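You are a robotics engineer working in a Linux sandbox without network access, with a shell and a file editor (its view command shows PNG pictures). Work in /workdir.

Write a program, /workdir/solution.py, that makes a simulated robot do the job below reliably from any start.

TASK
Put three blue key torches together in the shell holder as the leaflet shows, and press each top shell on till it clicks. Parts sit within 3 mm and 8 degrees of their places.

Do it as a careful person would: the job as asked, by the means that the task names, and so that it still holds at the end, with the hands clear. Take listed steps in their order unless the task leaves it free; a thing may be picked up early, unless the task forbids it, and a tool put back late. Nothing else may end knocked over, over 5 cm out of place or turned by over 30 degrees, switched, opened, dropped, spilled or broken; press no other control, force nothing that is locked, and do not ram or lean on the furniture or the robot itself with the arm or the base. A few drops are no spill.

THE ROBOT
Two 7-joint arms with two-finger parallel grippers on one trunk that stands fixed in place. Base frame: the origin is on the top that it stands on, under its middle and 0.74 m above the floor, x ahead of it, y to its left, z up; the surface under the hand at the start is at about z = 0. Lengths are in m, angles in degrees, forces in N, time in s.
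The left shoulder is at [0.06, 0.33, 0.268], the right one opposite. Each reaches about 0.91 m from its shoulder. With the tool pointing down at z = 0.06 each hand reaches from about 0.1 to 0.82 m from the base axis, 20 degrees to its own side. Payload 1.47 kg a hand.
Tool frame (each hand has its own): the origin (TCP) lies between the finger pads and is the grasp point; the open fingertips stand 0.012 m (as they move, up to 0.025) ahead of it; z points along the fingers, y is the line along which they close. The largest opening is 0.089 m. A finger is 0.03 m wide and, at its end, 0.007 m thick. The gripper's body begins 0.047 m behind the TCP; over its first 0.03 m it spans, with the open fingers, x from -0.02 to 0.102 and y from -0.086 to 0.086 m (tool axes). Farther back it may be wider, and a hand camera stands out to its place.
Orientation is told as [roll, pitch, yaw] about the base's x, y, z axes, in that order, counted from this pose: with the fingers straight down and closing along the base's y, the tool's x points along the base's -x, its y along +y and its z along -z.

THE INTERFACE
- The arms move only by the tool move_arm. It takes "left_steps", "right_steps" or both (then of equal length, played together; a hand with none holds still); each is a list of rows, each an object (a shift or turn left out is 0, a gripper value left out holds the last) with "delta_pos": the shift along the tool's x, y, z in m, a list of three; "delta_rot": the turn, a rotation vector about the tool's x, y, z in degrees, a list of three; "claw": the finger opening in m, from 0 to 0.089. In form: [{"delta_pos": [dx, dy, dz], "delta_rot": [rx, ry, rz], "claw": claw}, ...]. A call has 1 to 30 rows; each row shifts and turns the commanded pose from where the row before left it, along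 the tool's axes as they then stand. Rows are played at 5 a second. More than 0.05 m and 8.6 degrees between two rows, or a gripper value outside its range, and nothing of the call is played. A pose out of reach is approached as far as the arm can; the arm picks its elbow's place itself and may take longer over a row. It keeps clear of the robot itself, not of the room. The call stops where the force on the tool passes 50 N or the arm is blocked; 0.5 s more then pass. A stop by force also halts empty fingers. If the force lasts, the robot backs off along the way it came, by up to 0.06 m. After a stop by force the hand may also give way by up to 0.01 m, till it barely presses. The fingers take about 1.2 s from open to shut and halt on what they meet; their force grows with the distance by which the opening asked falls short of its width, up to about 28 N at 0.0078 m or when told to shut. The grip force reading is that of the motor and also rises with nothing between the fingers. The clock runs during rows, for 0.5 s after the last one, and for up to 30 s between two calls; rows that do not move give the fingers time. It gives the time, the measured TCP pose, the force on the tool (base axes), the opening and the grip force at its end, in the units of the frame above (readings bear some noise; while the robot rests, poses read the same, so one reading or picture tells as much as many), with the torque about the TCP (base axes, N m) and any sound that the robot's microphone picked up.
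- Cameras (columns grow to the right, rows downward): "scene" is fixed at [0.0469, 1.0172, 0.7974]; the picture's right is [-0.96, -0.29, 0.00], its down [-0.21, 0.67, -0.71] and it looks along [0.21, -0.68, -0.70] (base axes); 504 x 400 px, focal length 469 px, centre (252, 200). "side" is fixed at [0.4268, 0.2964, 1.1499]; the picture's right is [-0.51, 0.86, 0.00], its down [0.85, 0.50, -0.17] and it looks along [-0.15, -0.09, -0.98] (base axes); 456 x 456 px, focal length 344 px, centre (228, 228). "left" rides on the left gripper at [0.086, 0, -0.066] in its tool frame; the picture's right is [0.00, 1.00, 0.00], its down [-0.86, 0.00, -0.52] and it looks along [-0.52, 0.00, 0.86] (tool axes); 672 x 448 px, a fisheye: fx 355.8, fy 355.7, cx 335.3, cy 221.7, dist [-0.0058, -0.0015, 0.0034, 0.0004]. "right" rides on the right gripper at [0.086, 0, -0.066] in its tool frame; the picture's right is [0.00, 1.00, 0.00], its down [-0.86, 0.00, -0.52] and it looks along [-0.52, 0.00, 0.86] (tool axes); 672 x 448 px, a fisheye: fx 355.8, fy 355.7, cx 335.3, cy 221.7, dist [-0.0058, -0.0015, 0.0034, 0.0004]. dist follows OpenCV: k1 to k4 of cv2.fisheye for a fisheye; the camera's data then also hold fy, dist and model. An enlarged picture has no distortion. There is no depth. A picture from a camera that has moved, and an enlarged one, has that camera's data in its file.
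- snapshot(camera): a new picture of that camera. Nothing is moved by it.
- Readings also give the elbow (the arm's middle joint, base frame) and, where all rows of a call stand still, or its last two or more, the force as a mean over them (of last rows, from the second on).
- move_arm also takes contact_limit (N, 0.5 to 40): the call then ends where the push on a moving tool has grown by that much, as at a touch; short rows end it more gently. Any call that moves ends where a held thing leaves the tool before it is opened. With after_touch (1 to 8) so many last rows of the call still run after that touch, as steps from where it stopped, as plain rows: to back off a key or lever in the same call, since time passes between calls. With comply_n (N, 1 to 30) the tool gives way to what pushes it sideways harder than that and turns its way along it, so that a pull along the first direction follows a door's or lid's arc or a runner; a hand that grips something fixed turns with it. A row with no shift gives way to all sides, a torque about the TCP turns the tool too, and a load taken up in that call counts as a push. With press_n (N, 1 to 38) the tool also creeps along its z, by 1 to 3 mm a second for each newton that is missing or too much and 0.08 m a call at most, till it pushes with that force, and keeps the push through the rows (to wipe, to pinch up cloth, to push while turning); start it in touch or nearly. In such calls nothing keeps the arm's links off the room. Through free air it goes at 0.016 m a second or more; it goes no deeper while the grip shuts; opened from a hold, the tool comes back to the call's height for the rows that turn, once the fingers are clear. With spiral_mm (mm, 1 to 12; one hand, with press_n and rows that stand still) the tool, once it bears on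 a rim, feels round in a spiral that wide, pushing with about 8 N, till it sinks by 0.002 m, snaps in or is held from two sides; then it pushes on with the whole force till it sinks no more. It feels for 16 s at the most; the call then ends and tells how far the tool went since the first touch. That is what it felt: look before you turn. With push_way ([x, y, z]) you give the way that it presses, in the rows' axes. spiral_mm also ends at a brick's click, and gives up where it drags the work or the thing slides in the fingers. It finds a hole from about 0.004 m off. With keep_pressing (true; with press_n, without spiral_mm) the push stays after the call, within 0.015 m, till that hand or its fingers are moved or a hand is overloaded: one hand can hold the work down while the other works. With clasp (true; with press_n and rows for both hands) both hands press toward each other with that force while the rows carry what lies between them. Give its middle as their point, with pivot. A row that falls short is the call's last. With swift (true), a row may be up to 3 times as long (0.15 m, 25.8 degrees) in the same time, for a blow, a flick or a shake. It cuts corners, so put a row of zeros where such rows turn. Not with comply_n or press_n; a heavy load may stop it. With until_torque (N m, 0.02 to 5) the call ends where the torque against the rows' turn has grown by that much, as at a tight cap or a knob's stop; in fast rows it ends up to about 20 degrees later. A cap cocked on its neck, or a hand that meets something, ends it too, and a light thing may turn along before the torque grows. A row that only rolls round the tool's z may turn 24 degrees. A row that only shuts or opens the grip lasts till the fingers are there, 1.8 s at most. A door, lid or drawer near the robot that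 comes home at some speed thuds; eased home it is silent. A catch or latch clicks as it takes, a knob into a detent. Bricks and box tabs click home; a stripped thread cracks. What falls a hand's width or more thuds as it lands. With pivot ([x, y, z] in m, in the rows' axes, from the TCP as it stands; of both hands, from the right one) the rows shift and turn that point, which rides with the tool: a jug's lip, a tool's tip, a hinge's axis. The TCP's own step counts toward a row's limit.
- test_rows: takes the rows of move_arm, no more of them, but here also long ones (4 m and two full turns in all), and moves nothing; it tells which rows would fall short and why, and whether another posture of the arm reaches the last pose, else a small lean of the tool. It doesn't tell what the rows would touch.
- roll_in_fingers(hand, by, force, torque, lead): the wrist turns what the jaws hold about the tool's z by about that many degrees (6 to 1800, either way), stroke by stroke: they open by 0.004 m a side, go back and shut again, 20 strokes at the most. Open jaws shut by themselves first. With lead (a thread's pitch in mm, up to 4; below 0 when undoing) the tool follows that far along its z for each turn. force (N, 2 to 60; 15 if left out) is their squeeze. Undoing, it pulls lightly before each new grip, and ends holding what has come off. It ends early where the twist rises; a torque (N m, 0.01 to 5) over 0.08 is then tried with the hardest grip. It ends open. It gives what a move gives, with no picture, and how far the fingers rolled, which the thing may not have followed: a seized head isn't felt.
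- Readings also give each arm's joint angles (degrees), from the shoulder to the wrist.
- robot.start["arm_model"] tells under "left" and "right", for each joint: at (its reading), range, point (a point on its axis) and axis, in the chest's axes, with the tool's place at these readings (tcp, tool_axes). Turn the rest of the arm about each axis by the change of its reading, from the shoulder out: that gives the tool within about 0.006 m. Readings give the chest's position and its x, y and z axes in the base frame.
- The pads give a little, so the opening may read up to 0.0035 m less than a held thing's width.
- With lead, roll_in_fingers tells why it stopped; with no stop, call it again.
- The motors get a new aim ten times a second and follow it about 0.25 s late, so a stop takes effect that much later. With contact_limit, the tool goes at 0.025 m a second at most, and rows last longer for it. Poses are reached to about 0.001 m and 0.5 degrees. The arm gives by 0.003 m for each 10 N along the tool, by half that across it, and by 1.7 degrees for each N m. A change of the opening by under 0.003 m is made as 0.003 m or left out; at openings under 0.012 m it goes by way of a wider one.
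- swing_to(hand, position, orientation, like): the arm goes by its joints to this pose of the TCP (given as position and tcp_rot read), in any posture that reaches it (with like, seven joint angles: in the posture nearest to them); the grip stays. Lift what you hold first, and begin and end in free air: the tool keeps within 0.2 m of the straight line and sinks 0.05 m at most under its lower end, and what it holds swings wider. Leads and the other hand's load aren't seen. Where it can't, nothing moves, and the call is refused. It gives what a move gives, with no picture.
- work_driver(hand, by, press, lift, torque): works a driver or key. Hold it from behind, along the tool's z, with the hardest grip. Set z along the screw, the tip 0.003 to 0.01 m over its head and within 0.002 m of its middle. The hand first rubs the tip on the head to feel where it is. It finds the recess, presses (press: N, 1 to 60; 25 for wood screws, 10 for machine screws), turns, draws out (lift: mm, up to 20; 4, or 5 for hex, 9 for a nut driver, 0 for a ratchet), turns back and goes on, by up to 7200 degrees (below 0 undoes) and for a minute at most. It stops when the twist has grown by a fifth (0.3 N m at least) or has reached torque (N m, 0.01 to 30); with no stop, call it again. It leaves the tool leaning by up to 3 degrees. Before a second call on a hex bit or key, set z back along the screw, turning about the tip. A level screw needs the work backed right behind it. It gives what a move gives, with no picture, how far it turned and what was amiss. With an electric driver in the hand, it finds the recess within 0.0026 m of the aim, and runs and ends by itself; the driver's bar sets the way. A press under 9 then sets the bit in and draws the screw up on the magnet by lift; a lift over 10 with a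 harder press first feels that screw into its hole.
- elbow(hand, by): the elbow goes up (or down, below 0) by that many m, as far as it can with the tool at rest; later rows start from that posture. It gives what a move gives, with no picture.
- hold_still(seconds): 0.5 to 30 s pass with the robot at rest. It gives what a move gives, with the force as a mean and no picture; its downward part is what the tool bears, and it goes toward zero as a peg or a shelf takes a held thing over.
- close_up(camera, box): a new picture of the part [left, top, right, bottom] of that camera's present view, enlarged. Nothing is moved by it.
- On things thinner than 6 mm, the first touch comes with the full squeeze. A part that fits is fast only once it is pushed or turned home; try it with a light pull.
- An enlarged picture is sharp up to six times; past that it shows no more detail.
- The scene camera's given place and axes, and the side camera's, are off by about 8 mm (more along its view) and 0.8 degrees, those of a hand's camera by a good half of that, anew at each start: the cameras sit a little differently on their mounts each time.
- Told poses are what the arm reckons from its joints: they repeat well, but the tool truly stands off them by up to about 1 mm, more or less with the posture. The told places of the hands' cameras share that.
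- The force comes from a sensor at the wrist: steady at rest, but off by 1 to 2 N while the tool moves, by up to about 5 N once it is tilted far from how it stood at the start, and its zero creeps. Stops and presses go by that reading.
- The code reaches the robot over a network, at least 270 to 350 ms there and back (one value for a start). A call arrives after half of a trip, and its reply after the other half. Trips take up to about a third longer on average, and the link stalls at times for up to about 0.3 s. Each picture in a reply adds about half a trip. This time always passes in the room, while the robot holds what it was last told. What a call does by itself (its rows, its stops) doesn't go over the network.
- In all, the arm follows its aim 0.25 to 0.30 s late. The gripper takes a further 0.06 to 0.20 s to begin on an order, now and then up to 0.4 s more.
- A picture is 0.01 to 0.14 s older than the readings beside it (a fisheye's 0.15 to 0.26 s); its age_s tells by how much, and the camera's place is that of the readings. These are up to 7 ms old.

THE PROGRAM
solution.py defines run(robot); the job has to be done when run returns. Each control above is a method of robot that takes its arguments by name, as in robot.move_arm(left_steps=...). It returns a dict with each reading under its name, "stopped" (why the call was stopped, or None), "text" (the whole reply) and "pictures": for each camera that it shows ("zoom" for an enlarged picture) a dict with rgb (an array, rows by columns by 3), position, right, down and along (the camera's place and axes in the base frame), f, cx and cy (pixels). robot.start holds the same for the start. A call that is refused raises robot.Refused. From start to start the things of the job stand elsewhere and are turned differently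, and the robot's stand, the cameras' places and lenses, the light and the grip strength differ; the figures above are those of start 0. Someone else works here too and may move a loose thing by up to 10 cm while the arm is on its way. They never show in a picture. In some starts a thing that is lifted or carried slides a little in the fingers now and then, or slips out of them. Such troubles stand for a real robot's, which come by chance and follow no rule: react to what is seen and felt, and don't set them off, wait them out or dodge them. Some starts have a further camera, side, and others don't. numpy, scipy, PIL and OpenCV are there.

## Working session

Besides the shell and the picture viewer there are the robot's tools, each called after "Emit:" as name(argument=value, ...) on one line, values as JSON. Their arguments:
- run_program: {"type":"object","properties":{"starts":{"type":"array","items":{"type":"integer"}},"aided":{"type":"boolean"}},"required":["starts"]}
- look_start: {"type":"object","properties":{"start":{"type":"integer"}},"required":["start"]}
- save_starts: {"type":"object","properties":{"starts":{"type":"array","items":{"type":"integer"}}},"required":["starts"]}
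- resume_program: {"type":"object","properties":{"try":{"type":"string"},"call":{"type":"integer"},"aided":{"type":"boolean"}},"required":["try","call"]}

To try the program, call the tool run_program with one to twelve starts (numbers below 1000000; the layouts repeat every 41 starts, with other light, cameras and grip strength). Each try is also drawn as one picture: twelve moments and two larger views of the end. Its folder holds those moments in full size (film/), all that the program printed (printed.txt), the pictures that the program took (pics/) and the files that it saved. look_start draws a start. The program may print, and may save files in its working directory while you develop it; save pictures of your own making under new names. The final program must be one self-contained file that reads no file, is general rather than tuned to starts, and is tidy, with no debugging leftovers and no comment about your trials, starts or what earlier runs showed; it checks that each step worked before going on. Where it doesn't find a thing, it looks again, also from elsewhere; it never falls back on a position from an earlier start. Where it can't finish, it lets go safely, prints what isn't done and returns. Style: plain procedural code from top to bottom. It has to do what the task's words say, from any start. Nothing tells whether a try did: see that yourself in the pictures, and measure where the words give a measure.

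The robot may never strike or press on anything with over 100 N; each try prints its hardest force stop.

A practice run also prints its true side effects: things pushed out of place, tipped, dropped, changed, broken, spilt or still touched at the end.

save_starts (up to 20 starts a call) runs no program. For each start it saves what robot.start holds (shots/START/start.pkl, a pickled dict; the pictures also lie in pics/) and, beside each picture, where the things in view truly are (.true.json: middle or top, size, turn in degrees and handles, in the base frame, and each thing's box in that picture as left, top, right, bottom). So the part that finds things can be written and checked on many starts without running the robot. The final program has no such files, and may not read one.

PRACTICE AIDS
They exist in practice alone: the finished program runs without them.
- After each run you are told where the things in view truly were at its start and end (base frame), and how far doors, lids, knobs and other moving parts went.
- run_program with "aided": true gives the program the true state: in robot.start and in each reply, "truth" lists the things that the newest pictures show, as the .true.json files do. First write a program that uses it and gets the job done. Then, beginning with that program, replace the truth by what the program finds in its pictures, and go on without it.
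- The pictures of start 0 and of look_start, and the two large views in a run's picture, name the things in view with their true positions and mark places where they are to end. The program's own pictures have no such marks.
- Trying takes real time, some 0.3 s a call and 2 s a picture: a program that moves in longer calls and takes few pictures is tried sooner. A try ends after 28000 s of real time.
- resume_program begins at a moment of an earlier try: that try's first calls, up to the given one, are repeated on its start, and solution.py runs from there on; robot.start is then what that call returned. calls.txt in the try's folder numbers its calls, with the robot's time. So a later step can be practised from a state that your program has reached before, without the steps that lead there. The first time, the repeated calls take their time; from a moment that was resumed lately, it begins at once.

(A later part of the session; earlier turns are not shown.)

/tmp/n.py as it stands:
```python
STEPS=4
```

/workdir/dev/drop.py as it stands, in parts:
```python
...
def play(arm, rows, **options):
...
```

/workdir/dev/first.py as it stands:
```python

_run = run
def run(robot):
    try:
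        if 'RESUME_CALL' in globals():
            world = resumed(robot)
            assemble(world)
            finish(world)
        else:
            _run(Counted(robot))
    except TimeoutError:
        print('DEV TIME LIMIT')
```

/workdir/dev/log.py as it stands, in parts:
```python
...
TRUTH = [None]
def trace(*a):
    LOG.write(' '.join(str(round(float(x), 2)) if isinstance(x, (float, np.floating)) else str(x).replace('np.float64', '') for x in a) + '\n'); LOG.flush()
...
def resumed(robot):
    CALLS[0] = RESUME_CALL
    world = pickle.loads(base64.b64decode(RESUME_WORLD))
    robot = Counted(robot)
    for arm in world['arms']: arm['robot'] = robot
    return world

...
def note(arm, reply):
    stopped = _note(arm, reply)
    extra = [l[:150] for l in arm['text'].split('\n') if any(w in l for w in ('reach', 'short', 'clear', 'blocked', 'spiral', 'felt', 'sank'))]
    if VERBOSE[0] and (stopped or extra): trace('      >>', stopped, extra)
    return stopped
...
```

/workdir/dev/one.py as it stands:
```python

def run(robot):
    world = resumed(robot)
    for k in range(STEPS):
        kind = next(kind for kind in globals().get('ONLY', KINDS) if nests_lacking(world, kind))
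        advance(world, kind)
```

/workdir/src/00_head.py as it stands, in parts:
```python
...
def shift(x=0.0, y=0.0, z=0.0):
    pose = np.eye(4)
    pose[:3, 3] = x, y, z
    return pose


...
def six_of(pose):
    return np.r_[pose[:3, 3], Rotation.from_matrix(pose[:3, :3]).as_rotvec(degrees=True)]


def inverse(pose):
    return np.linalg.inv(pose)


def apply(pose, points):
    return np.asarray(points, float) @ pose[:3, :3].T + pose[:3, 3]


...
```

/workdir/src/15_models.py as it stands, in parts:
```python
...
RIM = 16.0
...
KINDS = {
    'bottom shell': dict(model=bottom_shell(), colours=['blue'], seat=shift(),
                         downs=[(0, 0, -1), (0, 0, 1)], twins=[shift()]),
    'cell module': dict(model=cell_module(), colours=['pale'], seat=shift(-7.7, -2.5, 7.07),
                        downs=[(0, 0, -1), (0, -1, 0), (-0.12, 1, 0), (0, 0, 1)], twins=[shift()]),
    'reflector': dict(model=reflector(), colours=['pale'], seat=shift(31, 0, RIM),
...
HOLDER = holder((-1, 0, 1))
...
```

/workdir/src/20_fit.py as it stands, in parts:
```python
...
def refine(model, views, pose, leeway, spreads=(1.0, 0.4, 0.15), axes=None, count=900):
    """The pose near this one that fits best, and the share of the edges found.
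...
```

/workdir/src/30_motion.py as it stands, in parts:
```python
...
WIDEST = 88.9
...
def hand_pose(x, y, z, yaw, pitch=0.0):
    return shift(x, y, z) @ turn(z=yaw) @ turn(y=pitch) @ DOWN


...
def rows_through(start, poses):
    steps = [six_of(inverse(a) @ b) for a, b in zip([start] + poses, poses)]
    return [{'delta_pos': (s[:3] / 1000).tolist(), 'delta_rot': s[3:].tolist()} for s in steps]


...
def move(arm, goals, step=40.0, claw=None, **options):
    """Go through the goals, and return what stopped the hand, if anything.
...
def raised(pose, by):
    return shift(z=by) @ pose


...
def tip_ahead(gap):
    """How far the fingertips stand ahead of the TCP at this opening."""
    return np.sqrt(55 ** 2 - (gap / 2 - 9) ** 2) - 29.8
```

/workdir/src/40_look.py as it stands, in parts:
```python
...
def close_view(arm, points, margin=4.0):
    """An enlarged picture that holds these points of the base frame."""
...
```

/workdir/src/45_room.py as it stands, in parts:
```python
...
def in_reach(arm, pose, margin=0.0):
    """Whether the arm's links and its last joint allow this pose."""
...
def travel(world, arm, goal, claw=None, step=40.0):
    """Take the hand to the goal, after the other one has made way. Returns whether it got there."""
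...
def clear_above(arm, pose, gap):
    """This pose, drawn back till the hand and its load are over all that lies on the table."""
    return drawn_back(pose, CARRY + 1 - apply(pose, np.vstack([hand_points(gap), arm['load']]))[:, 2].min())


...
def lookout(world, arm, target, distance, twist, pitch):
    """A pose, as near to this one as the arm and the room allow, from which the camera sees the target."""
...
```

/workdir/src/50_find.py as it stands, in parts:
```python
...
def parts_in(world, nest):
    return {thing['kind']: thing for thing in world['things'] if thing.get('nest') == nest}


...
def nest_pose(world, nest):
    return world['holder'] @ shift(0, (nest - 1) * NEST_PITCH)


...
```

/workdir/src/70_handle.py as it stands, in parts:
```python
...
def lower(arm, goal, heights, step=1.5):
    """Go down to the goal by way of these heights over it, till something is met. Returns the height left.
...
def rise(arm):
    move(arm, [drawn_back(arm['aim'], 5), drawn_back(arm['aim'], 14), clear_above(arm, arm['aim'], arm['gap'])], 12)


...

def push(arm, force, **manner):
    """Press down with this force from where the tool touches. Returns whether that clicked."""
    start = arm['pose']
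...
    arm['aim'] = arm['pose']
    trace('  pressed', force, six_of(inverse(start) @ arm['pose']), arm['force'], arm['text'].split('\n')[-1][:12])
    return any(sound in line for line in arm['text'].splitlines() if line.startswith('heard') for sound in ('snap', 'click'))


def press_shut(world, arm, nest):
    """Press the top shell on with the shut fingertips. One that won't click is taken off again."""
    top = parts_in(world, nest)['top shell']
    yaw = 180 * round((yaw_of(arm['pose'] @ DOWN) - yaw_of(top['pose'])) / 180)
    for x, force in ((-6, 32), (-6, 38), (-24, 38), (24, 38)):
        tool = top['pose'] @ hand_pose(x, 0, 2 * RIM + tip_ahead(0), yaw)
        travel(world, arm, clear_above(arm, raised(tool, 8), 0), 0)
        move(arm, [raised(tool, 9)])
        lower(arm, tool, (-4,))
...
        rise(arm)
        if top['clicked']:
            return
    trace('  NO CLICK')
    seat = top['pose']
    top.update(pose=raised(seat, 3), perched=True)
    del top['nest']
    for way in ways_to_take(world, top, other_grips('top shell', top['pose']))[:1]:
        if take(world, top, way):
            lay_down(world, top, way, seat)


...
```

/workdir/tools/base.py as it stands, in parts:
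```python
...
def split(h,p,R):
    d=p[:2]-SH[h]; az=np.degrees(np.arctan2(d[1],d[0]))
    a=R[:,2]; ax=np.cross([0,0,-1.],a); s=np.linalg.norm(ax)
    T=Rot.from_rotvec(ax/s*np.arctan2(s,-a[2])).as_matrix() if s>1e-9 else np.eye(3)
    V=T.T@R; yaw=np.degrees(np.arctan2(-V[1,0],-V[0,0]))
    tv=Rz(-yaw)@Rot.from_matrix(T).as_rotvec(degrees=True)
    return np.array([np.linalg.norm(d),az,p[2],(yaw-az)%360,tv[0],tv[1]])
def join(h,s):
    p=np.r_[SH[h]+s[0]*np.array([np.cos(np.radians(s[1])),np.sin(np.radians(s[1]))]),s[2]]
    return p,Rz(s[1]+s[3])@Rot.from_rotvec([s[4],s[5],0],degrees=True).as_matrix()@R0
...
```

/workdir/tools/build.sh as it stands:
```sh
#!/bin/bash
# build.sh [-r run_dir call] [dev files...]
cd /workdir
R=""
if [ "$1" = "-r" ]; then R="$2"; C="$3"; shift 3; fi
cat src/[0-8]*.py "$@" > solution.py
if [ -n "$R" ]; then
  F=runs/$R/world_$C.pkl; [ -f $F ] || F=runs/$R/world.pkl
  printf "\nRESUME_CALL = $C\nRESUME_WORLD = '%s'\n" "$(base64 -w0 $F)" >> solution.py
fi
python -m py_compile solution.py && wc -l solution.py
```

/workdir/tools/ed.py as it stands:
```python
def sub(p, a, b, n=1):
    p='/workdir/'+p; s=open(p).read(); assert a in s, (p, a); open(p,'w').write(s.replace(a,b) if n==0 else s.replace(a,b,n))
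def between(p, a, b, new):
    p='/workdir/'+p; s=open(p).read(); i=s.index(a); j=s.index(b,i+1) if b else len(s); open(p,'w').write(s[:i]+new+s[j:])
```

```bash
cd /workdir; grep "saved" runs/050_start42/log.txt | tail -3; cat > /tmp/p.py <<'EOF'

def run(robot):
    world = resumed(robot)
    arm = world['arms'][0]
    note(arm, robot.start); arm['aim'] = arm['pose']
    note(world['arms'][1], robot.start)
    target = nest_pose(world, 1)[:3, 3]
    for twist, pitch in ((180, 31), (180, 0), (90, 0)):
        travel(world, arm, lookout(world, arm, target, 200, twist, pitch), WIDEST)
        view = close_view(arm, apply(world['holder'], HOLDER['points']), 15)
        for nest in range(3):
            top = parts_in(world, nest)['top shell']
            pose, found = refine(KINDS['top shell']['model'], [view], top['pose'], (3,3,3,8,8,8))
            print(nest, six_of(inverse(nest_pose(world, nest)) @ pose), found)
    for t in TRUTH[0]: print(t)
EOF
tools/build.sh -r 050_start42 629 dev/log.py /tmp/p.py
```

```text
=== saved at call 566 cpu 160.25
=== saved at call 598 cpu 168.6
=== saved at call 628 cpu 176.75
1906 solution.pybase64: runs/050_start42/world.pkl: No such file or directory
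```

```bash
cd /workdir; tools/build.sh -r 050_start42 628 dev/log.py /tmp/p.py
```

```text
1906 solution.py
```

Emit:
resume_program(try="050_start42", call=628, aided=true)

```text
start 42: the program ran to its end; ended at 1350 s after 10 calls; force stops 0; side effects: none; picture: runs/053_start42/film.png
truly, at the start (base frame, m): bottom shell middle [0.57, 0.243, 0.01], turned -179.0 degrees; cell module middle [0.586, 0.348, 0.009], turned 164.0 degrees; lamp reflector middle [0.225, -0.356, 0.012], turned 50.0 degrees; large button middle [0.249, 0.14, 0.004], turned -79.0 degrees; swivel ring middle [0.135, -0.018, 0.013], turned 20.0 degrees; bottom shell middle [0.325, 0.304, 0.01], turned 173.0 degrees; cell module middle [0.187, 0.431, 0.009], turned 103.0 degrees; lamp reflector middle [0.524, -0.305, 0.012], turned -78.0 degrees; large button middle [0.271, 0.381, 0.004], turned -78.0 degrees; swivel ring middle [0.154, -0.071, 0.013], turned 20.0 degrees; bottom shell middle [0.509, 0.43, 0.01], turned 51.0 degrees; cell module middle [0.398, 0.415, 0.009], turned -126.0 degrees; lamp reflector middle [0.333, -0.092, 0.012], turned 130.0 degrees; large button middle [0.311, 0.41, 0.004], turned 121.0 degrees; swivel ring middle [0.174, -0.123, 0.013], turned 20.0 degrees; top shell middle [0.448, -0.113, 0.008], turned -12.0 degrees
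truly, at the end (base frame, m): bottom shell middle [0.383, 0.153, 0.018], turned -1.0 degrees; cell module middle [0.377, 0.066, 0.025], turned 1.0 degrees; lamp reflector middle [0.414, 0.149, 0.024], turned 0.0 degrees; large button middle [0.392, 0.005, 0.024], turned -38.0 degrees; swivel ring middle [0.322, 0.15, 0.024], turned 3.0 degrees; bottom shell middle [0.384, -0.007, 0.018], turned 0.0 degrees; cell module middle [0.375, 0.147, 0.024], turned -1.0 degrees; lamp reflector middle [0.415, 0.069, 0.024], turned 1.0 degrees; large button middle [0.391, 0.166, 0.024], turned -39.0 degrees; swivel ring middle [0.323, 0.07, 0.024], turned 0.0 degrees; bottom shell middle [0.385, 0.071, 0.018], turned 1.0 degrees; cell module middle [0.377, -0.013, 0.024], turned 0.0 degrees; lamp reflector middle [0.415, -0.011, 0.024], turned 1.0 degrees; large button middle [0.392, 0.084, 0.023], turned -37.0 degrees; swivel ring middle [0.323, -0.01, 0.024], turned 1.0 degrees; top shell middle [0.384, -0.007, 0.032], turned 0.0 degrees
2.41  2.34 -1.41  1.49  1.74  1.96] 0.4874769475510151
0 [-0.84 -0.65  0.48  0.3  -0.18 -0.03] 0.8345633318145504
1 [ 1.74 -1.29 -1.18 -2.75 -5.83 -2.71] 0.5699502688928297
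2 [-2.88 -5.2   2.73 -5.62  2.88  4.19] 0.529288567766531
{'name': 'bottom shell', 'centre': [0.383, 0.153, 0.018], 'size': [0.088, 0.044, 0.019], 'yaw': -1.0, 'tilt': 0, 'foot_top_z': [0.008, 0.027]}
{'name': 'cell module', 'centre': [0.377, 0.066, 0.025], 'size': [0.038, 0.018, 0.018], 'yaw': 1.0, 'tilt': 7, 'foot_top_z': [0.015, 0.035]}
{'name': 'lamp reflector', 'centre': [0.414, 0.149, 0.024], 'size': [0.022, 0.028, 0.028], 'yaw': 0.0, 'tilt': 2, 'foot_top_z': [0.01, 0.038]}
{'name': 'large button', 'centre': [0.392, 0.005, 0.024], 'size': [0.013, 0.012, 0.008], 'yaw': -38.0, 'tilt': 0, 'foot_top_z': [0.02, 0.028]}
{'name': 'swivel ring', 'centre': [0.322, 0.15, 0.024], 'size': [0.047, 0.03, 0.008], 'yaw': 3.0, 'tilt': 0, 'foot_top_z': [0.02, 0.028]}
{'name': 'bottom shell', 'centre': [0.384, -0.007, 0.018], 'size': [0.088, 0.044, 0.019], 'yaw': 0.0, 'tilt': 0, 'foot_top_z': [0.008, 0.027]}
{'name': 'cell module', 'centre': [0.375, 0.147, 0.024], 'size': [0.038, 0.018, 0.018], 'yaw': -1.0, 'tilt': 0, 'foot_top_z': [0.015, 0.033]}
{'name': 'lamp reflector', 'centre': [0.415, 0.069, 0.024], 'size': [0.022, 0.028, 0.028], 'yaw': 1.0, 'tilt': 15, 'foot_top_z': [0.007, 0.041]}
{'name': 'large button', 'centre': [0.391, 0.166, 0.024], 'size': [0.013, 0.012, 0.008], 'yaw': -39.0, 'tilt': 0, 'foot_top_z': [0.02, 0.028]}
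{'name': 'swivel ring', 'centre': [0.323, 0.07, 0.024], 'size': [0.047, 0.03, 0.008], 'yaw': 0.0, 'tilt': 1, 'foot_top_z': [0.02, 0.028]}
{'name': 'bottom shell', 'centre': [0.385, 0.071, 0.018], 'size': [0.088, 0.044, 0.019], 'yaw': 1.0, 'tilt': 7, 'foot_top_z': [0.006, 0.03]}
{'name': 'cell module', 'centre': [0.377, -0.013, 0.024], 'size': [0.038, 0.018, 0.018], 'yaw': 0.0, 'tilt': 0, 'foot_top_z': [0.015, 0.033]}
{'name': 'lamp reflector', 'centre': [0.415, -0.011, 0.024], 'size': [0.022, 0.028, 0.028], 'yaw': 1.0, 'tilt': 11, 'foot_top_z': [0.007, 0.04]}
{'name': 'large button', 'centre': [0.392, 0.084, 0.023], 'size': [0.013, 0.012, 0.008], 'yaw': -37.0, 'tilt': 7, 'foot_top_z': [0.018, 0.028]}
{'name': 'swivel ring', 'centre': [0.323, -0.01, 0.024], 'size': [0.047, 0.03, 0.008], 'yaw': 1.0, 'tilt': 0, 'foot_top_z': [0.02, 0.028]}
{'name': 'top shell', 'centre': [0.384, -0.007, 0.032], 'size': [0.088, 0.044, 0.016], 'yaw': 0.0, 'tilt': 0, 'foot_top_z': [0.024, 0.04]}
```

```bash
cd /workdir; cat > /tmp/p.py <<'EOF'

def run(robot):
    world = resumed(robot)
    arm = world['arms'][0]
    note(arm, robot.start); arm['aim'] = arm['pose']
    start = arm['pose']
    def say(tag): print(tag, six_of(inverse(start) @ arm['pose']), arm['force'], [l for l in arm['text'].split('\n') if 'left_contact' in l or 'heard' in l])
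    for n, f, c in ((10, 2, 1), (6, 1, 1), (15, 2, 2)):
        print('----', n, f, c)
        start = arm['pose']
        play(arm, [{}]*10, press_n=32, comply_n=2); say('pressed')
        play(arm, [{}]*n, press_n=f, comply_n=c); say('eased')
        play(arm, [{'delta_pos':[0,0,-0.003]}]); say('up')
        arm['aim'] = arm['pose']
        lower(arm, start, (-4,)); say('down')
EOF
tools/build.sh -r 050_start43 491 dev/log.py /tmp/p.py
```

```text
1906 solution.py
```

Emit:
resume_program(try="050_start43", call=519)

```text
start 43: the program ran to its end; ended at 1095 s after 12 calls; force stops 0; side effects: kt upper1 is still touched; picture: runs/054_start43/film.png
truly, at the start (base frame, m): bottom shell middle [0.194, 0.549, 0.01], turned -15.0 degrees; cell module middle [0.233, 0.451, 0.009], turned 100.0 degrees; lamp reflector middle [0.33, 0.197, 0.011], turned 171.0 degrees; large button middle [0.47, 0.545, 0.004], turned -46.0 degrees; swivel ring middle [0.186, 0.199, 0.013], turned -19.0 degrees; bottom shell middle [0.199, 0.758, 0.01], turned -108.0 degrees; cell module middle [0.091, 0.607, 0.009], turned 103.0 degrees; lamp reflector middle [0.17, 0.411, 0.012], turned -149.0 degrees; swivel ring middle [0.168, 0.146, 0.013], turned -19.0 degrees; bottom shell middle [0.372, 0.634, 0.01], turned -9.0 degrees; cell module middle [0.468, 0.619, 0.009], turned 128.0 degrees; lamp reflector middle [0.33, 0.173, 0.011], turned -48.0 degrees; large button middle [0.138, 0.619, 0.004], turned 17.0 degrees; swivel ring middle [0.149, 0.093, 0.013], turned -19.0 degrees; top shell middle [0.424, -0.024, 0.008], turned 159.0 degrees; top shell middle [0.454, 0.105, 0.008], turned -5.0 degrees
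truly, at the end (base frame, m): bottom shell middle [0.385, 0.372, 0.018], turned 1.0 degrees; cell module middle [0.377, 0.447, 0.024], turned 0.0 degrees; lamp reflector middle [0.415, 0.369, 0.024], turned 0.0 degrees; large button middle [0.393, 0.385, 0.024], turned -39.0 degrees; swivel ring middle [0.323, 0.451, 0.024], turned 0.0 degrees; bottom shell middle [0.384, 0.453, 0.018], turned 0.0 degrees; lamp reflector middle [0.415, 0.45, 0.024], turned -1.0 degrees; large button middle [0.392, 0.466, 0.024], turned -39.0 degrees; swivel ring middle [0.324, 0.371, 0.024], turned 1.0 degrees; bottom shell middle [0.385, 0.293, 0.018], turned 0.0 degrees; cell module middle [0.377, 0.367, 0.024], turned 1.0 degrees; lamp reflector middle [0.416, 0.29, 0.024], turned -1.0 degrees; large button middle [0.393, 0.306, 0.024], turned -40.0 degrees; swivel ring middle [0.324, 0.291, 0.024], turned 2.0 degrees; top shell middle [0.424, -0.024, 0.008], turned 159.0 degrees; top shell middle [0.385, 0.293, 0.032], turned 0.0 degrees
---- 10 2 1
pressed [ 0.11 -0.01  1.6   0.2   0.3   0.1 ] [-4.74  0.74 27.16] ['left_contact_force: [-2.6, -1.4, 31.9]', 'heard: snap']
eased [-6.17 -1.24  1.01  0.3  -0.6   0.1 ] [ 1.05 -0.14  5.22] ['left_contact_force: [-0.2, -0.2, 2.7]']
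up [-6.78 -1.34 -0.99  0.3  -0.6   0.1 ] [-0.1  0.  -0.3] ['left_contact_force: [-0.1, 0.0, -0.3]']
down [-2.18 -0.65  0.8   0.   -0.2   0.2 ] [-0.1  0.1  0.2] ['left_contact_force: [-0.1, 0.1, 0.2]']
---- 6 1 1
pressed [ 0.39  0.9   0.7   0.2   0.4  -0.2 ] [-4.02  0.86 27.61] ['left_contact_force: [0.0, 1.1, 28.9]']
eased [-5.49 -0.3   0.24  0.2  -0.4  -0.1 ] [ 2.06 -0.2   5.66] ['left_contact_force: [1.4, -0.9, 2.1]']
up [-6.2  -0.6  -1.56  0.2  -0.6  -0.1 ] [-0.1  0.  -0.4] ['left_contact_force: [-0.1, 0.0, -0.4]']
down [-2.41  0.36  0.22  0.3  -0.4  -0.1 ] [-0.1  0.4  0.5] ['left_contact_force: [-0.1, 0.4, 0.5]']
---- 15 2 2
pressed [ 0.3  0.4  0.4 -0.2  1.   0. ] [-4.09  0.73 27.81] ['left_contact_force: [-1.7, 0.7, 30.6]']
eased [-6.27 -1.32  0.29 -0.2  -0.1  -0.  ] [ 1.05 -0.19  3.96] ['left_contact_force: [0.3, 0.2, 0.3]']
up [-6.81 -1.43 -2.31 -0.2  -0.1  -0.  ] [-0.2  0.2 -0.4] ['left_contact_force: [-0.2, 0.2, -0.4]']
down [-2.09 -0.44 -0.07 -0.2  -0.1  -0.  ] [ 0.2  0.  -0.1] ['left_contact_force: [0.2, 0.0, -0.1]']
```

```bash
cd /workdir; cat > /tmp/p.py <<'EOF'

def run(robot):
    world = resumed(robot)
    for arm in world['arms']:
        note(arm, robot.start); arm['aim'] = arm['pose']
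    for arm in world['arms']:
        for nest, yaw in ((0, 180), (1, 0), (2, 180)):
            top = parts_in(world, nest)['top shell']
            tool = top['pose'] @ hand_pose(-6, 1.65, 2 * RIM + tip_ahead(0), yaw)
            if not in_reach(arm, tool, 3): continue
            travel(world, arm, clear_above(arm, raised(tool, 8), 0), 0)
            move(arm, [raised(tool, 9)])
            lower(arm, tool, (-4,))
            start = arm['pose']
            play(arm, [{}]*10, press_n=32, comply_n=2)
            pressed, force = arm['pose'], [l for l in arm['text'].split('\n') if arm['hand'] + '_contact' in l]
            play(arm, [{'delta_pos':[0,0,-0.03]}, {}])
            d = arm['pose'][:3,3] - pressed[:3,3] - [0,0,30]
            x, y, z = pressed[:3,3] - arm['shoulder']; r = np.hypot(x, y)
            print(arm['hand'], nest, 'r %.0f' % r, 'radial %.1f tang %.1f down %.1f' % ((d[0]*x+d[1]*y)/r, (d[1]*x-d[0]*y)/r, d[2]), 'slid', (pressed-start)[:3,3], force, arm['joints'][2:4], 'k %.2f' % ((d[0]*x+d[1]*y)/r/d[2] / (-z/r)))
            arm['aim'] = arm['pose']
            rise(arm)
EOF
tools/build.sh -r 050_start42 628 dev/log.py /tmp/p.py
```

```text
1913 solution.py
```

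Emit:
resume_program(try="050_start42", call=628)

```text
start 42: the program ran to its end; ended at 1443 s after 46 calls; force stops 0; side effects: none; picture: runs/055_start42/film.png
truly, at the start (base frame, m): bottom shell middle [0.57, 0.243, 0.01], turned -179.0 degrees; cell module middle [0.586, 0.348, 0.009], turned 164.0 degrees; lamp reflector middle [0.225, -0.356, 0.012], turned 50.0 degrees; large button middle [0.249, 0.14, 0.004], turned -79.0 degrees; swivel ring middle [0.135, -0.018, 0.013], turned 20.0 degrees; bottom shell middle [0.325, 0.304, 0.01], turned 173.0 degrees; cell module middle [0.187, 0.431, 0.009], turned 103.0 degrees; lamp reflector middle [0.524, -0.305, 0.012], turned -78.0 degrees; large button middle [0.271, 0.381, 0.004], turned -78.0 degrees; swivel ring middle [0.154, -0.071, 0.013], turned 20.0 degrees; bottom shell middle [0.509, 0.43, 0.01], turned 51.0 degrees; cell module middle [0.398, 0.415, 0.009], turned -126.0 degrees; lamp reflector middle [0.333, -0.092, 0.012], turned 130.0 degrees; large button middle [0.311, 0.41, 0.004], turned 121.0 degrees; swivel ring middle [0.174, -0.123, 0.013], turned 20.0 degrees; top shell middle [0.448, -0.113, 0.008], turned -12.0 degrees
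truly, at the end (base frame, m): bottom shell middle [0.384, 0.153, 0.018], turned 0.0 degrees; lamp reflector middle [0.414, 0.15, 0.024], turned -1.0 degrees; large button middle [0.392, 0.005, 0.024], turned -38.0 degrees; swivel ring middle [0.323, 0.151, 0.024], turned 3.0 degrees; bottom shell middle [0.384, -0.007, 0.018], turned 0.0 degrees; lamp reflector middle [0.414, 0.069, 0.024], turned 0.0 degrees; large button middle [0.392, 0.165, 0.024], turned -40.0 degrees; swivel ring middle [0.323, 0.071, 0.024], turned 2.0 degrees; bottom shell middle [0.384, 0.073, 0.018], turned 0.0 degrees; lamp reflector middle [0.414, -0.011, 0.024], turned 1.0 degrees; large button middle [0.391, 0.086, 0.024], turned -39.0 degrees; swivel ring middle [0.323, -0.009, 0.024], turned 2.0 degrees; top shell middle [0.384, -0.007, 0.032], turned 0.0 degrees; top shell middle [0.384, 0.153, 0.032], turned 0.0 degrees; top shell middle [0.384, 0.073, 0.032], turned 0.0 degrees; parts rest middle [0.177, -0.062, 0.009], turned -70.0 degrees
left 0 r 466 radial -9.1 tang -0.2 down -19.7 slid [ 0.6 -0.9 -0.7] ['left_contact_force: [-1.7, 2.1, 32.7]'] [4.6, 130.6] k 1.06
left 1 r 411 radial -8.0 tang 0.2 down -17.1 slid [ 0.2 -0.4 -0.5] ['left_contact_force: [-2.4, 1.5, 32.6]'] [19.3, 141.1] k 0.94
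left 2 r 367 radial -8.7 tang -0.3 down -16.6 slid [ 1.8 -1.  -0.5] ['left_contact_force: [-2.3, 1.7, 32.8]'] [14.4, 150.2] k 0.94
right 0 r 453 radial -8.7 tang -0.3 down -19.3 slid [ 1.6  1.1 -0.7] ['right_contact_force: [-0.6, -2.5, 32.7]'] [3.3, 132.5] k 1.00
right 1 r 514 radial -9.1 tang -0.3 down -20.6 slid [ 0.9  1.5 -0.4] ['right_contact_force: [-0.8, -3.1, 33.1]'] [29.6, 118.7] k 1.11
right 2 r 579 radial -9.0 tang -0.0 down -24.6 slid [ 1.5  1.4 -0.4] ['right_contact_force: [-0.8, -2.5, 31.7]'] [-0.4, 102.3] k 1.03
```

```bash
cd /workdir; cat > /tmp/e.py <<'EOF'
exec(open('tools/ed.py').read())
p='src/70_handle.py'
between(p, "def push(", "def press_shut", '''def push(arm, force, **manner):
    """Press down with this force from where the tool touches, and ease off again. Returns whether that clicked.

    The arm yields by turning at its shoulder, so easing off straight up would drag the fingers across the work.
    """
    start = arm['pose']
    stopped = play(arm, [{}] * 10, press_n=force, **manner)
    heard = ' '.join(line for line in arm['text'].splitlines() if line.startswith('heard'))
    trace('  pressed', force, six_of(inverse(start) @ arm['pose']), arm['force'], heard)
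    start = arm['pose']
    if not stopped:
        x, y, z = arm['pose'][:3, 3] - arm['shoulder']
        square = x * x + y * y
        give = force * (0.3 + square / 850 ** 2) * np.array([-x * z / square, -y * z / square, 1])
        play(arm, rows_through(arm['pose'], [shift(*give * share) @ arm['pose'] for share in (0.5, 1)]))
    trace('  eased', (arm['pose'] - start)[:3, 3], arm['force'])
    arm['aim'] = arm['pose']
    return 'snap' in heard or 'click' in heard


''')
sub(p, "hand_pose(x, 0, 2 * RIM", "hand_pose(x, 1.65, 2 * RIM")
EOF
python /tmp/e.py; sed -n '/^def push/,/^def sits/p' src/70_handle.py | head -50; grep "saved\|top shell to" runs/050_start42/log.txt | tail -8;  printf "STEPS=3\n" > /tmp/n.py
```

```text
def push(arm, force, **manner):
    """Press down with this force from where the tool touches, and ease off again. Returns whether that clicked.

    The arm yields by turning at its shoulder, so easing off straight up would drag the fingers across the work.
    """
    start = arm['pose']
    stopped = play(arm, [{}] * 10, press_n=force, **manner)
    heard = ' '.join(line for line in arm['text'].splitlines() if line.startswith('heard'))
    trace('  pressed', force, six_of(inverse(start) @ arm['pose']), arm['force'], heard)
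    start = arm['pose']
    if not stopped:
        x, y, z = arm['pose'][:3, 3] - arm['shoulder']
        square = x * x + y * y
        give = force * (0.3 + square / 850 ** 2) * np.array([-x * z / square, -y * z / square, 1])
        play(arm, rows_through(arm['pose'], [shift(*give * share) @ arm['pose'] for share in (0.5, 1)]))
    trace('  eased', (arm['pose'] - start)[:3, 3], arm['force'])
    arm['aim'] = arm['pose']
    return 'snap' in heard or 'click' in heard


def press_shut(world, arm, nest):
    """Press the top shell on with the shut fingertips. One that won't click is taken off again."""
    top = parts_in(world, nest)['top shell']
    yaw = 180 * round((yaw_of(arm['pose'] @ DOWN) - yaw_of(top['pose'])) / 180)
    for x, force in ((-6, 32), (-6, 38), (-24, 38), (24, 38)):
        tool = top['pose'] @ hand_pose(x, 1.65, 2 * RIM + tip_ahead(0), yaw)
        travel(world, arm, clear_above(arm, raised(tool, 8), 0), 0)
        move(arm, [raised(tool, 9)])
        lower(arm, tool, (-4,))
        top['clicked'] = push(arm, force, comply_n=2) or top.get('clicked')
        rise(arm)
        if top['clicked']:
            return
    trace('  NO CLICK')
    seat = top['pose']
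    top.update(pose=raised(seat, 3), perched=True)
    del top['nest']
    for way in ways_to_take(world, top, other_grips('top shell', top['pose']))[:1]:
        if take(world, top, way):
            lay_down(world, top, way, seat)


def sits(world, thing, view):
=== saved at call 518 cpu 143.69
=== saved at call 539 cpu 151.32
top shell to 0 left price 0.0 
=== saved at call 566 cpu 160.25
top shell to 1 left price 0.0 
=== saved at call 598 cpu 168.6
top shell to 2 left price 0.0 
=== saved at call 628 cpu 176.75
```

```bash
cd /workdir; tools/build.sh -r 050_start42 539 dev/log.py /tmp/n.py dev/one.py
```

```text
1909 solution.py
```

Emit:
resume_program(try="050_start42", call=539)

```text
start 42: the program ran to its end; ended at 1325 s after 92 calls; force stops 0; side effects: none; picture: runs/056_start42/film.png
truly, at the start (base frame, m): bottom shell middle [0.57, 0.243, 0.01], turned -179.0 degrees; cell module middle [0.586, 0.348, 0.009], turned 164.0 degrees; lamp reflector middle [0.225, -0.356, 0.012], turned 50.0 degrees; large button middle [0.249, 0.14, 0.004], turned -79.0 degrees; swivel ring middle [0.135, -0.018, 0.013], turned 20.0 degrees; bottom shell middle [0.325, 0.304, 0.01], turned 173.0 degrees; cell module middle [0.187, 0.431, 0.009], turned 103.0 degrees; lamp reflector middle [0.524, -0.305, 0.012], turned -78.0 degrees; large button middle [0.271, 0.381, 0.004], turned -78.0 degrees; swivel ring middle [0.154, -0.071, 0.013], turned 20.0 degrees; bottom shell middle [0.509, 0.43, 0.01], turned 51.0 degrees; cell module middle [0.398, 0.415, 0.009], turned -126.0 degrees; lamp reflector middle [0.333, -0.092, 0.012], turned 130.0 degrees; large button middle [0.311, 0.41, 0.004], turned 121.0 degrees; swivel ring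 middle [0.174, -0.123, 0.013], turned 20.0 degrees; top shell middle [0.448, -0.113, 0.008], turned -12.0 degrees
truly, at the end (base frame, m): bottom shell middle [0.384, 0.152, 0.018], turned 1.0 degrees; cell module middle [0.378, 0.066, 0.024], turned 1.0 degrees; lamp reflector middle [0.415, 0.15, 0.024], turned 1.0 degrees; large button middle [0.392, 0.005, 0.024], turned -38.0 degrees; swivel ring middle [0.324, 0.149, 0.024], turned 2.0 degrees; bottom shell middle [0.385, -0.008, 0.018], turned 1.0 degrees; cell module middle [0.376, 0.147, 0.024], turned 1.0 degrees; lamp reflector middle [0.416, 0.07, 0.024], turned 1.0 degrees; large button middle [0.392, 0.166, 0.024], turned -39.0 degrees; swivel ring middle [0.324, 0.07, 0.024], turned 1.0 degrees; bottom shell middle [0.385, 0.072, 0.018], turned 1.0 degrees; cell module middle [0.377, -0.014, 0.024], turned 1.0 degrees; lamp reflector middle [0.415, -0.01, 0.024], turned 2.0 degrees; large button middle [0.393, 0.085, 0.024], turned -39.0 degrees; swivel ring middle [0.324, -0.01, 0.024], turned 1.0 degrees; top shell middle [0.385, -0.008, 0.032], turned 1.0 degrees
```

```bash
cd /workdir; grep "pressed\|eased\|opened\|unwind\|left top\|SHORT\|lower -4" runs/056_start42/log.txt | cut -c1-150
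```

```text
  left top shell 1.7 spare 0 nudge (0, 0)
  pressed 12 [-0.2  -0.2   0.4   0.3  -0.4   0.01] [-2.15  1.44 11.43] 
  eased [0.  0.  1.1] [-0.9  0.5 -0.4]
  opened 49.2 [-0.89  0.41 -0.26]
    lower -4 [ 0.57 -0.71  1.13] [0.15 0.03 0.11] [-0.6  0.7  0.3] 0.0
  pressed 32 [ 0.22 -0.38  1.8   0.    0.3  -0.  ] [-3.79  3.77 26.98] heard: snap
  eased [0.1 0.  2.4] [-0.6  0.4 -0.3]
  unwind left None [-19.8, 2.7, 58.0, 139.6, -3.7, 38.8, -130.3] [413.02 -38.31  95.98  46.75   0.     0.  ]
  left top shell 1.81 spare 0 nudge (0, 0)
  pressed 12 [-0.5 -0.5  0.5  0.2 -0.5 -0.2] [-2.09  1.55 11.41] 
  eased [ 0.  -0.3  0.5] [-2.4  1.4  3.8]
  opened 49.6 [-0.69  0.7   0.57]
    lower -4 [-0.14 -0.57  1.36] [-0.06  0.05  0.25] [-0.9  0.4  0.4] 0.0
  pressed 32 [ 0.51  0.    1.4   0.3   0.1  -0.2 ] [-4.45  3.45 26.77] heard: snap
  eased [ 0.4 -0.1  0.4] [-1.8  1.3  3. ]
  left top shell 1.83 spare 0 nudge (0, 0)
  pressed 12 [-0.09 -0.1   0.4  -0.3  -0.3  -0.  ] [-2.92  0.94 11.26] 
  eased [ 0.3 -0.2  0.4] [-2.9  1.2  1.3]
  opened 49.6 [-1.33  0.79  0.15]
    lower -4 [-0.3  -0.34  1.33] [0.25 0.11 0.09] [-1.1  0.3  0.1] 0.0
  pressed 32 [-0.09 -0.29  1.6  -0.2   0.3  -0.  ] [-4.83  2.65 26.86] heard: snap
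  eased [ 0.2 -0.1  0.3] [-2.6  1.5  6.1]
```

```bash
cd /workdir; tools/build.sh dev/log.py dev/first.py
```

```text
1911 solution.py
```

Emit:
run_program(starts=[47,48,49,50,51,52,53])

```text
start 47: the program ran to its end; ended at 1424 s after 648 calls; force stops 0; side effects: none; picture: runs/057_start47/film.png
truly, at the start (base frame, m): bottom shell middle [0.603, 0.453, 0.01], turned -4.0 degrees; cell module middle [0.346, 0.348, 0.009], turned 97.0 degrees; lamp reflector middle [0.334, 0.023, 0.011], turned -84.0 degrees; large button middle [0.245, 0.402, 0.004], turned 92.0 degrees; swivel ring middle [0.268, -0.029, 0.013], turned 0.0 degrees; bottom shell middle [0.24, 0.229, 0.01], turned 43.0 degrees; cell module middle [0.139, 0.406, 0.009], turned -85.0 degrees; lamp reflector middle [0.158, 0.084, 0.012], turned -140.0 degrees; large button middle [0.15, 0.2, 0.004], turned -161.0 degrees; swivel ring middle [0.268, -0.085, 0.013], turned 0.0 degrees; bottom shell middle [0.563, 0.558, 0.01], turned -21.0 degrees; cell module middle [0.24, 0.529, 0.009], turned 58.0 degrees; lamp reflector middle [0.235, 0.11, 0.012], turned 72.0 degrees; large button middle [0.497, 0.418, 0.004], turned -145.0 degrees; swivel ring middle [0.268, -0.141, 0.013], turned 0.0 degrees; top shell middle [0.403, -0.264, 0.008], turned 116.0 degrees
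truly, at the end (base frame, m): bottom shell middle [0.385, 0.174, 0.018], turned -1.0 degrees; cell module middle [0.376, 0.087, 0.024], turned 0.0 degrees; lamp reflector middle [0.415, 0.17, 0.024], turned -1.0 degrees; swivel ring middle [0.324, 0.091, 0.024], turned 5.0 degrees; bottom shell middle [0.384, 0.254, 0.018], turned -1.0 degrees; cell module middle [0.376, 0.248, 0.024], turned -1.0 degrees; lamp reflector middle [0.415, 0.25, 0.024], turned -1.0 degrees; swivel ring middle [0.323, 0.253, 0.024], turned 0.0 degrees; bottom shell middle [0.384, 0.093, 0.018], turned 0.0 degrees; lamp reflector middle [0.415, 0.09, 0.024], turned 0.0 degrees; large button middle [0.392, 0.266, 0.024], turned -39.0 degrees; swivel ring middle [0.323, 0.172, 0.024], turned 3.0 degrees; top shell middle [0.385, 0.174, 0.032], turned -1.0 degrees; top shell middle [0.384, 0.254, 0.032], turned -1.0 degrees; top shell middle [0.384, 0.093, 0.032], turned 0.0 degrees

start 48: the program ran to its end; ended at 1116 s after 537 calls; force stops 0; side effects: none; picture: runs/057_start48/film.png
truly, at the start (base frame, m): bottom shell middle [0.331, 0.254, 0.01], turned -5.0 degrees; cell module middle [0.551, 0.402, 0.009], turned -45.0 degrees; lamp reflector middle [0.369, -0.145, 0.012], turned 27.0 degrees; large button middle [0.259, 0.306, 0.004], turned 39.0 degrees; swivel ring middle [0.262, -0.133, 0.013], turned -4.0 degrees; bottom shell middle [0.278, 0.401, 0.01], turned 93.0 degrees; cell module middle [0.48, 0.229, 0.009], turned -119.0 degrees; lamp reflector middle [0.131, -0.195, 0.011], turned -148.0 degrees; large button middle [0.417, 0.267, 0.004], turned 12.0 degrees; swivel ring middle [0.257, -0.189, 0.013], turned -4.0 degrees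; bottom shell middle [0.462, 0.482, 0.01], turned 92.0 degrees; cell module middle [0.466, 0.341, 0.009], turned -85.0 degrees; lamp reflector middle [0.305, -0.09, 0.012], turned 30.0 degrees; large button middle [0.342, 0.334, 0.004], turned -85.0 degrees; swivel ring middle [0.253, -0.245, 0.013], turned -4.0 degrees; top shell middle [0.145, 0.09, 0.008], turned 67.0 degrees
truly, at the end (base frame, m): bottom shell middle [0.384, -0.007, 0.018], turned 1.0 degrees; cell module middle [0.377, 0.147, 0.024], turned 1.0 degrees; lamp reflector middle [0.415, -0.009, 0.024], turned 0.0 degrees; large button middle [0.392, 0.165, 0.024], turned -38.0 degrees; swivel ring middle [0.324, -0.009, 0.024], turned 2.0 degrees; bottom shell middle [0.384, 0.073, 0.018], turned 1.0 degrees; cell module middle [0.376, -0.012, 0.024], turned 1.0 degrees; lamp reflector middle [0.415, 0.15, 0.024], turned 1.0 degrees; swivel ring middle [0.323, 0.07, 0.024], turned 1.0 degrees; bottom shell middle [0.384, 0.152, 0.018], turned 1.0 degrees; cell module middle [0.376, 0.067, 0.024], turned 1.0 degrees; lamp reflector middle [0.415, 0.07, 0.024], turned 1.0 degrees; swivel ring middle [0.324, 0.149, 0.024], turned 1.0 degrees; top shell middle [0.384, 0.152, 0.032], turned 1.0 degrees; top shell middle [0.384, -0.007, 0.032], turned 1.0 degrees; top shell middle [0.384, 0.073, 0.032], turned 1.0 degrees

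start 49: the program ran to its end; ended at 1336 s after 614 calls; force stops 0; side effects: none; picture: runs/057_start49/film.png
truly, at the start (base frame, m): bottom shell middle [0.135, 0.177, 0.01], turned -62.0 degrees; cell module middle [0.488, 0.027, 0.009], turned 161.0 degrees; lamp reflector middle [0.183, -0.011, 0.012], turned 68.0 degrees; large button middle [0.479, 0.211, 0.004], turned -177.0 degrees; swivel ring middle [0.25, -0.199, 0.013], turned -14.0 degrees; bottom shell middle [0.434, 0.286, 0.01], turned 37.0 degrees; cell module middle [0.229, -0.059, 0.009], turned -49.0 degrees; lamp reflector middle [0.49, -0.08, 0.012], turned -161.0 degrees; large button middle [0.35, 0.127, 0.004], turned 86.0 degrees; swivel ring middle [0.237, -0.254, 0.013], turned -14.0 degrees; bottom shell middle [0.471, 0.43, 0.01], turned -128.0 degrees; cell module middle [0.467, 0.136, 0.009], turned 96.0 degrees; lamp reflector middle [0.505, -0.409, 0.012], turned 19.0 degrees; large button middle [0.182, -0.042, 0.004], turned 43.0 degrees; swivel ring middle [0.223, -0.308, 0.013], turned -14.0 degrees; top shell middle [0.456, -0.21, 0.008], turned 10.0 degrees
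truly, at the end (base frame, m): bottom shell middle [0.385, 0.053, 0.018], turned 0.0 degrees; cell module middle [0.377, 0.048, 0.024], turned 0.0 degrees; lamp reflector middle [0.415, -0.11, 0.024], turned 1.0 degrees; large button middle [0.392, -0.014, 0.024], turned -38.0 degrees; swivel ring middle [0.323, -0.11, 0.024], turned 5.0 degrees; bottom shell middle [0.384, -0.107, 0.018], turned 1.0 degrees; cell module middle [0.377, -0.032, 0.024], turned 2.0 degrees; lamp reflector middle [0.415, 0.05, 0.024], turned 1.0 degrees; large button middle [0.392, 0.066, 0.024], turned -39.0 degrees; swivel ring middle [0.323, -0.03, 0.024], turned 2.0 degrees; bottom shell middle [0.384, -0.027, 0.018], turned 1.0 degrees; cell module middle [0.377, -0.113, 0.024], turned 0.0 degrees; lamp reflector middle [0.415, -0.029, 0.024], turned 0.0 degrees; swivel ring middle [0.324, 0.05, 0.024], turned 3.0 degrees; top shell middle [0.384, -0.027, 0.032], turned 1.0 degrees; top shell middle [0.384, -0.107, 0.032], turned 1.0 degrees

start 50: the program ran to its end; ended at 1286 s after 614 calls; force stops 0; side effects: none; picture: runs/057_start50/film.png
truly, at the start (base frame, m): bottom shell middle [0.004, 0.502, 0.01], turned -165.0 degrees; cell module middle [0.314, 0.596, 0.009], turned 79.0 degrees; lamp reflector middle [0.068, 0.035, 0.012], turned -37.0 degrees; large button middle [0.438, 0.47, 0.004], turned 18.0 degrees; swivel ring middle [0.227, 0.009, 0.013], turned 4.0 degrees; bottom shell middle [0.245, 0.476, 0.01], turned 3.0 degrees; cell module middle [0.438, 0.359, 0.009], turned 16.0 degrees; lamp reflector middle [0.171, 0.089, 0.011], turned -55.0 degrees; large button middle [0.564, 0.462, 0.004], turned -131.0 degrees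; swivel ring middle [0.231, -0.047, 0.013], turned 4.0 degrees; bottom shell middle [0.377, 0.483, 0.01], turned 90.0 degrees; cell module middle [0.431, 0.252, 0.009], turned 152.0 degrees; lamp reflector middle [0.195, 0.167, 0.012], turned -137.0 degrees; large button middle [0.097, 0.469, 0.004], turned -10.0 degrees; swivel ring middle [0.235, -0.102, 0.013], turned 4.0 degrees; top shell middle [0.395, 0.0, 0.008], turned -16.0 degrees
truly, at the end (base frame, m): bottom shell middle [0.335, 0.303, 0.018], turned 1.0 degrees; cell module middle [0.326, 0.137, 0.024], turned 1.0 degrees; lamp reflector middle [0.365, 0.3, 0.024], turned 1.0 degrees; large button middle [0.342, 0.156, 0.024], turned -38.0 degrees; swivel ring middle [0.274, 0.3, 0.024], turned 1.0 degrees; bottom shell middle [0.335, 0.223, 0.018], turned 1.0 degrees; cell module middle [0.327, 0.297, 0.024], turned 0.0 degrees; lamp reflector middle [0.365, 0.22, 0.024], turned 1.0 degrees; large button middle [0.342, 0.316, 0.024], turned -37.0 degrees; swivel ring middle [0.273, 0.14, 0.024], turned 3.0 degrees; bottom shell middle [0.334, 0.143, 0.018], turned 1.0 degrees; cell module middle [0.327, 0.217, 0.024], turned 1.0 degrees; lamp reflector middle [0.365, 0.14, 0.024], turned -1.0 degrees; large button middle [0.342, 0.235, 0.024], turned -37.0 degrees; swivel ring middle [0.273, 0.22, 0.024], turned 1.0 degrees; top shell middle [0.334, 0.143, 0.032], turned 1.0 degrees

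start 51: the program ran to its end; ended at 1275 s after 612 calls; force stops 0; side effects: none; picture: runs/057_start51/film.png
truly, at the start (base frame, m): bottom shell middle [0.194, 0.268, 0.01], turned -34.0 degrees; cell module middle [0.18, 0.001, 0.009], turned -136.0 degrees; lamp reflector middle [0.247, -0.063, 0.012], turned -136.0 degrees; large button middle [0.255, -0.021, 0.004], turned 63.0 degrees; swivel ring middle [0.275, -0.231, 0.013], turned 4.0 degrees; bottom shell middle [0.507, 0.254, 0.01], turned -23.0 degrees; cell module middle [0.304, 0.169, 0.009], turned -96.0 degrees; lamp reflector middle [0.126, -0.253, 0.012], turned -9.0 degrees; large button middle [0.201, 0.092, 0.004], turned 145.0 degrees; swivel ring middle [0.278, -0.286, 0.013], turned 4.0 degrees; bottom shell middle [0.399, 0.161, 0.01], turned 97.0 degrees; cell module middle [0.497, 0.117, 0.009], turned 48.0 degrees; lamp reflector middle [0.485, -0.104, 0.012], turned -53.0 degrees; large button middle [0.255, 0.411, 0.004], turned -44.0 degrees; swivel ring middle [0.282, -0.342, 0.013], turned 4.0 degrees; top shell middle [0.07, -0.15, 0.008], turned 24.0 degrees
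truly, at the end (base frame, m): bottom shell middle [0.384, 0.053, 0.018], turned -1.0 degrees; cell module middle [0.377, -0.033, 0.024], turned 0.0 degrees; lamp reflector middle [0.415, -0.11, 0.024], turned 1.0 degrees; swivel ring middle [0.323, -0.11, 0.024], turned 3.0 degrees; bottom shell middle [0.384, -0.027, 0.018], turned 0.0 degrees; cell module middle [0.377, -0.112, 0.024], turned 0.0 degrees; lamp reflector middle [0.415, 0.05, 0.024], turned -2.0 degrees; large button middle [0.392, -0.015, 0.024], turned -39.0 degrees; swivel ring middle [0.323, -0.03, 0.024], turned 1.0 degrees; bottom shell middle [0.385, -0.106, 0.018], turned 0.0 degrees; cell module middle [0.377, 0.048, 0.024], turned 0.0 degrees; lamp reflector middle [0.415, -0.03, 0.024], turned 0.0 degrees; large button middle [0.392, 0.066, 0.024], turned -38.0 degrees; swivel ring middle [0.324, 0.052, 0.024], turned 2.0 degrees; top shell middle [0.384, 0.053, 0.032], turned -1.0 degrees; top shell middle [0.384, -0.027, 0.032], turned 0.0 degrees

start 52: the program ran to its end; ended at 1239 s after 593 calls; force stops 0; side effects: none; picture: runs/057_start52/film.png
truly, at the start (base frame, m): bottom shell middle [0.234, 0.467, 0.01], turned 72.0 degrees; cell module middle [0.183, 0.171, 0.009], turned -156.0 degrees; lamp reflector middle [0.151, 0.012, 0.012], turned 23.0 degrees; large button middle [0.187, -0.038, 0.004], turned 169.0 degrees; swivel ring middle [0.247, -0.209, 0.013], turned 15.0 degrees; bottom shell middle [0.305, 0.283, 0.01], turned 116.0 degrees; cell module middle [0.436, 0.127, 0.009], turned -21.0 degrees; lamp reflector middle [0.065, -0.063, 0.012], turned 89.0 degrees; large button middle [0.428, -0.041, 0.004], turned -126.0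 degrees; swivel ring middle [0.262, -0.263, 0.013], turned 15.0 degrees; bottom shell middle [0.333, 0.462, 0.01], turned 170.0 degrees; cell module middle [0.393, 0.207, 0.009], turned 120.0 degrees; lamp reflector middle [0.379, -0.143, 0.012], turned 13.0 degrees; large button middle [0.2, 0.012, 0.004], turned -117.0 degrees; swivel ring middle [0.276, -0.317, 0.013], turned 15.0 degrees; top shell middle [0.051, -0.163, 0.008], turned -97.0 degrees
truly, at the end (base frame, m): bottom shell middle [0.334, 0.103, 0.018], turned 0.0 degrees; cell module middle [0.327, 0.097, 0.024], turned -1.0 degrees; lamp reflector middle [0.365, -0.06, 0.024], turned -1.0 degrees; large button middle [0.343, 0.036, 0.024], turned -39.0 degrees; swivel ring middle [0.273, 0.101, 0.024], turned 2.0 degrees; bottom shell middle [0.334, -0.056, 0.018], turned -1.0 degrees; cell module middle [0.327, 0.017, 0.024], turned 0.0 degrees; lamp reflector middle [0.366, 0.02, 0.024], turned -1.0 degrees; large button middle [0.342, 0.116, 0.024], turned -37.0 degrees; swivel ring middle [0.274, 0.021, 0.024], turned 0.0 degrees; bottom shell middle [0.335, 0.023, 0.018], turned 0.0 degrees; cell module middle [0.326, -0.062, 0.024], turned -1.0 degrees; lamp reflector middle [0.365, 0.099, 0.024], turned -1.0 degrees; large button middle [0.342, -0.044, 0.024], turned -39.0 degrees; swivel ring middle [0.274, -0.059, 0.024], turned 7.0 degrees; top shell middle [0.334, 0.103, 0.032], turned 0.0 degrees

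start 53: the program ran to its end; ended at 1834 s after 803 calls; force stops 0; side effects: none; picture: runs/057_start53/film.png
truly, at the start (base frame, m): bottom shell middle [0.292, 0.316, 0.01], turned -19.0 degrees; cell module middle [0.383, 0.472, 0.009], turned 39.0 degrees; lamp reflector middle [0.093, 0.001, 0.011], turned 86.0 degrees; large button middle [0.453, 0.059, 0.004], turned 74.0 degrees; swivel ring middle [0.276, -0.064, 0.013], turned -1.0 degrees; bottom shell middle [0.288, 0.452, 0.01], turned -66.0 degrees; cell module middle [0.209, 0.559, 0.009], turned -120.0 degrees; lamp reflector middle [0.173, 0.181, 0.012], turned -108.0 degrees; large button middle [0.203, 0.39, 0.004], turned -164.0 degrees; swivel ring middle [0.275, -0.12, 0.013], turned -1.0 degrees; bottom shell middle [0.412, 0.531, 0.01], turned -3.0 degrees; cell module middle [0.438, 0.233, 0.009], turned -135.0 degrees; lamp reflector middle [0.148, -0.038, 0.012], turned 24.0 degrees; swivel ring middle [0.274, -0.176, 0.013], turned -1.0 degrees; top shell middle [0.155, -0.194, 0.008], turned -109.0 degrees; top shell middle [0.458, -0.199, 0.008], turned 175.0 degrees
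truly, at the end (base frame, m): bottom shell middle [0.335, 0.124, 0.018], turned 0.0 degrees; cell module middle [0.327, 0.036, 0.024], turned 1.0 degrees; lamp reflector middle [0.366, 0.2, 0.024], turned 0.0 degrees; large button middle [0.343, 0.137, 0.024], turned -38.0 degrees; swivel ring middle [0.274, 0.203, 0.024], turned -2.0 degrees; bottom shell middle [0.335, 0.042, 0.018], turned 1.0 degrees; lamp reflector middle [0.366, 0.12, 0.024], turned -1.0 degrees; large button middle [0.343, 0.055, 0.024], turned -37.0 degrees; swivel ring middle [0.275, 0.122, 0.024], turned 1.0 degrees; bottom shell middle [0.335, 0.203, 0.018], turned 0.0 degrees; cell module middle [0.328, 0.197, 0.024], turned 0.0 degrees; lamp reflector middle [0.366, 0.04, 0.024], turned 1.0 degrees; large button middle [0.343, 0.216, 0.024], turned -40.0 degrees; swivel ring middle [0.275, 0.039, 0.024], turned 0.0 degrees; top shell middle [0.335, 0.203, 0.032], turned 0.0 degrees; top shell middle [0.335, 0.042, 0.032], turned 1.0 degrees
```

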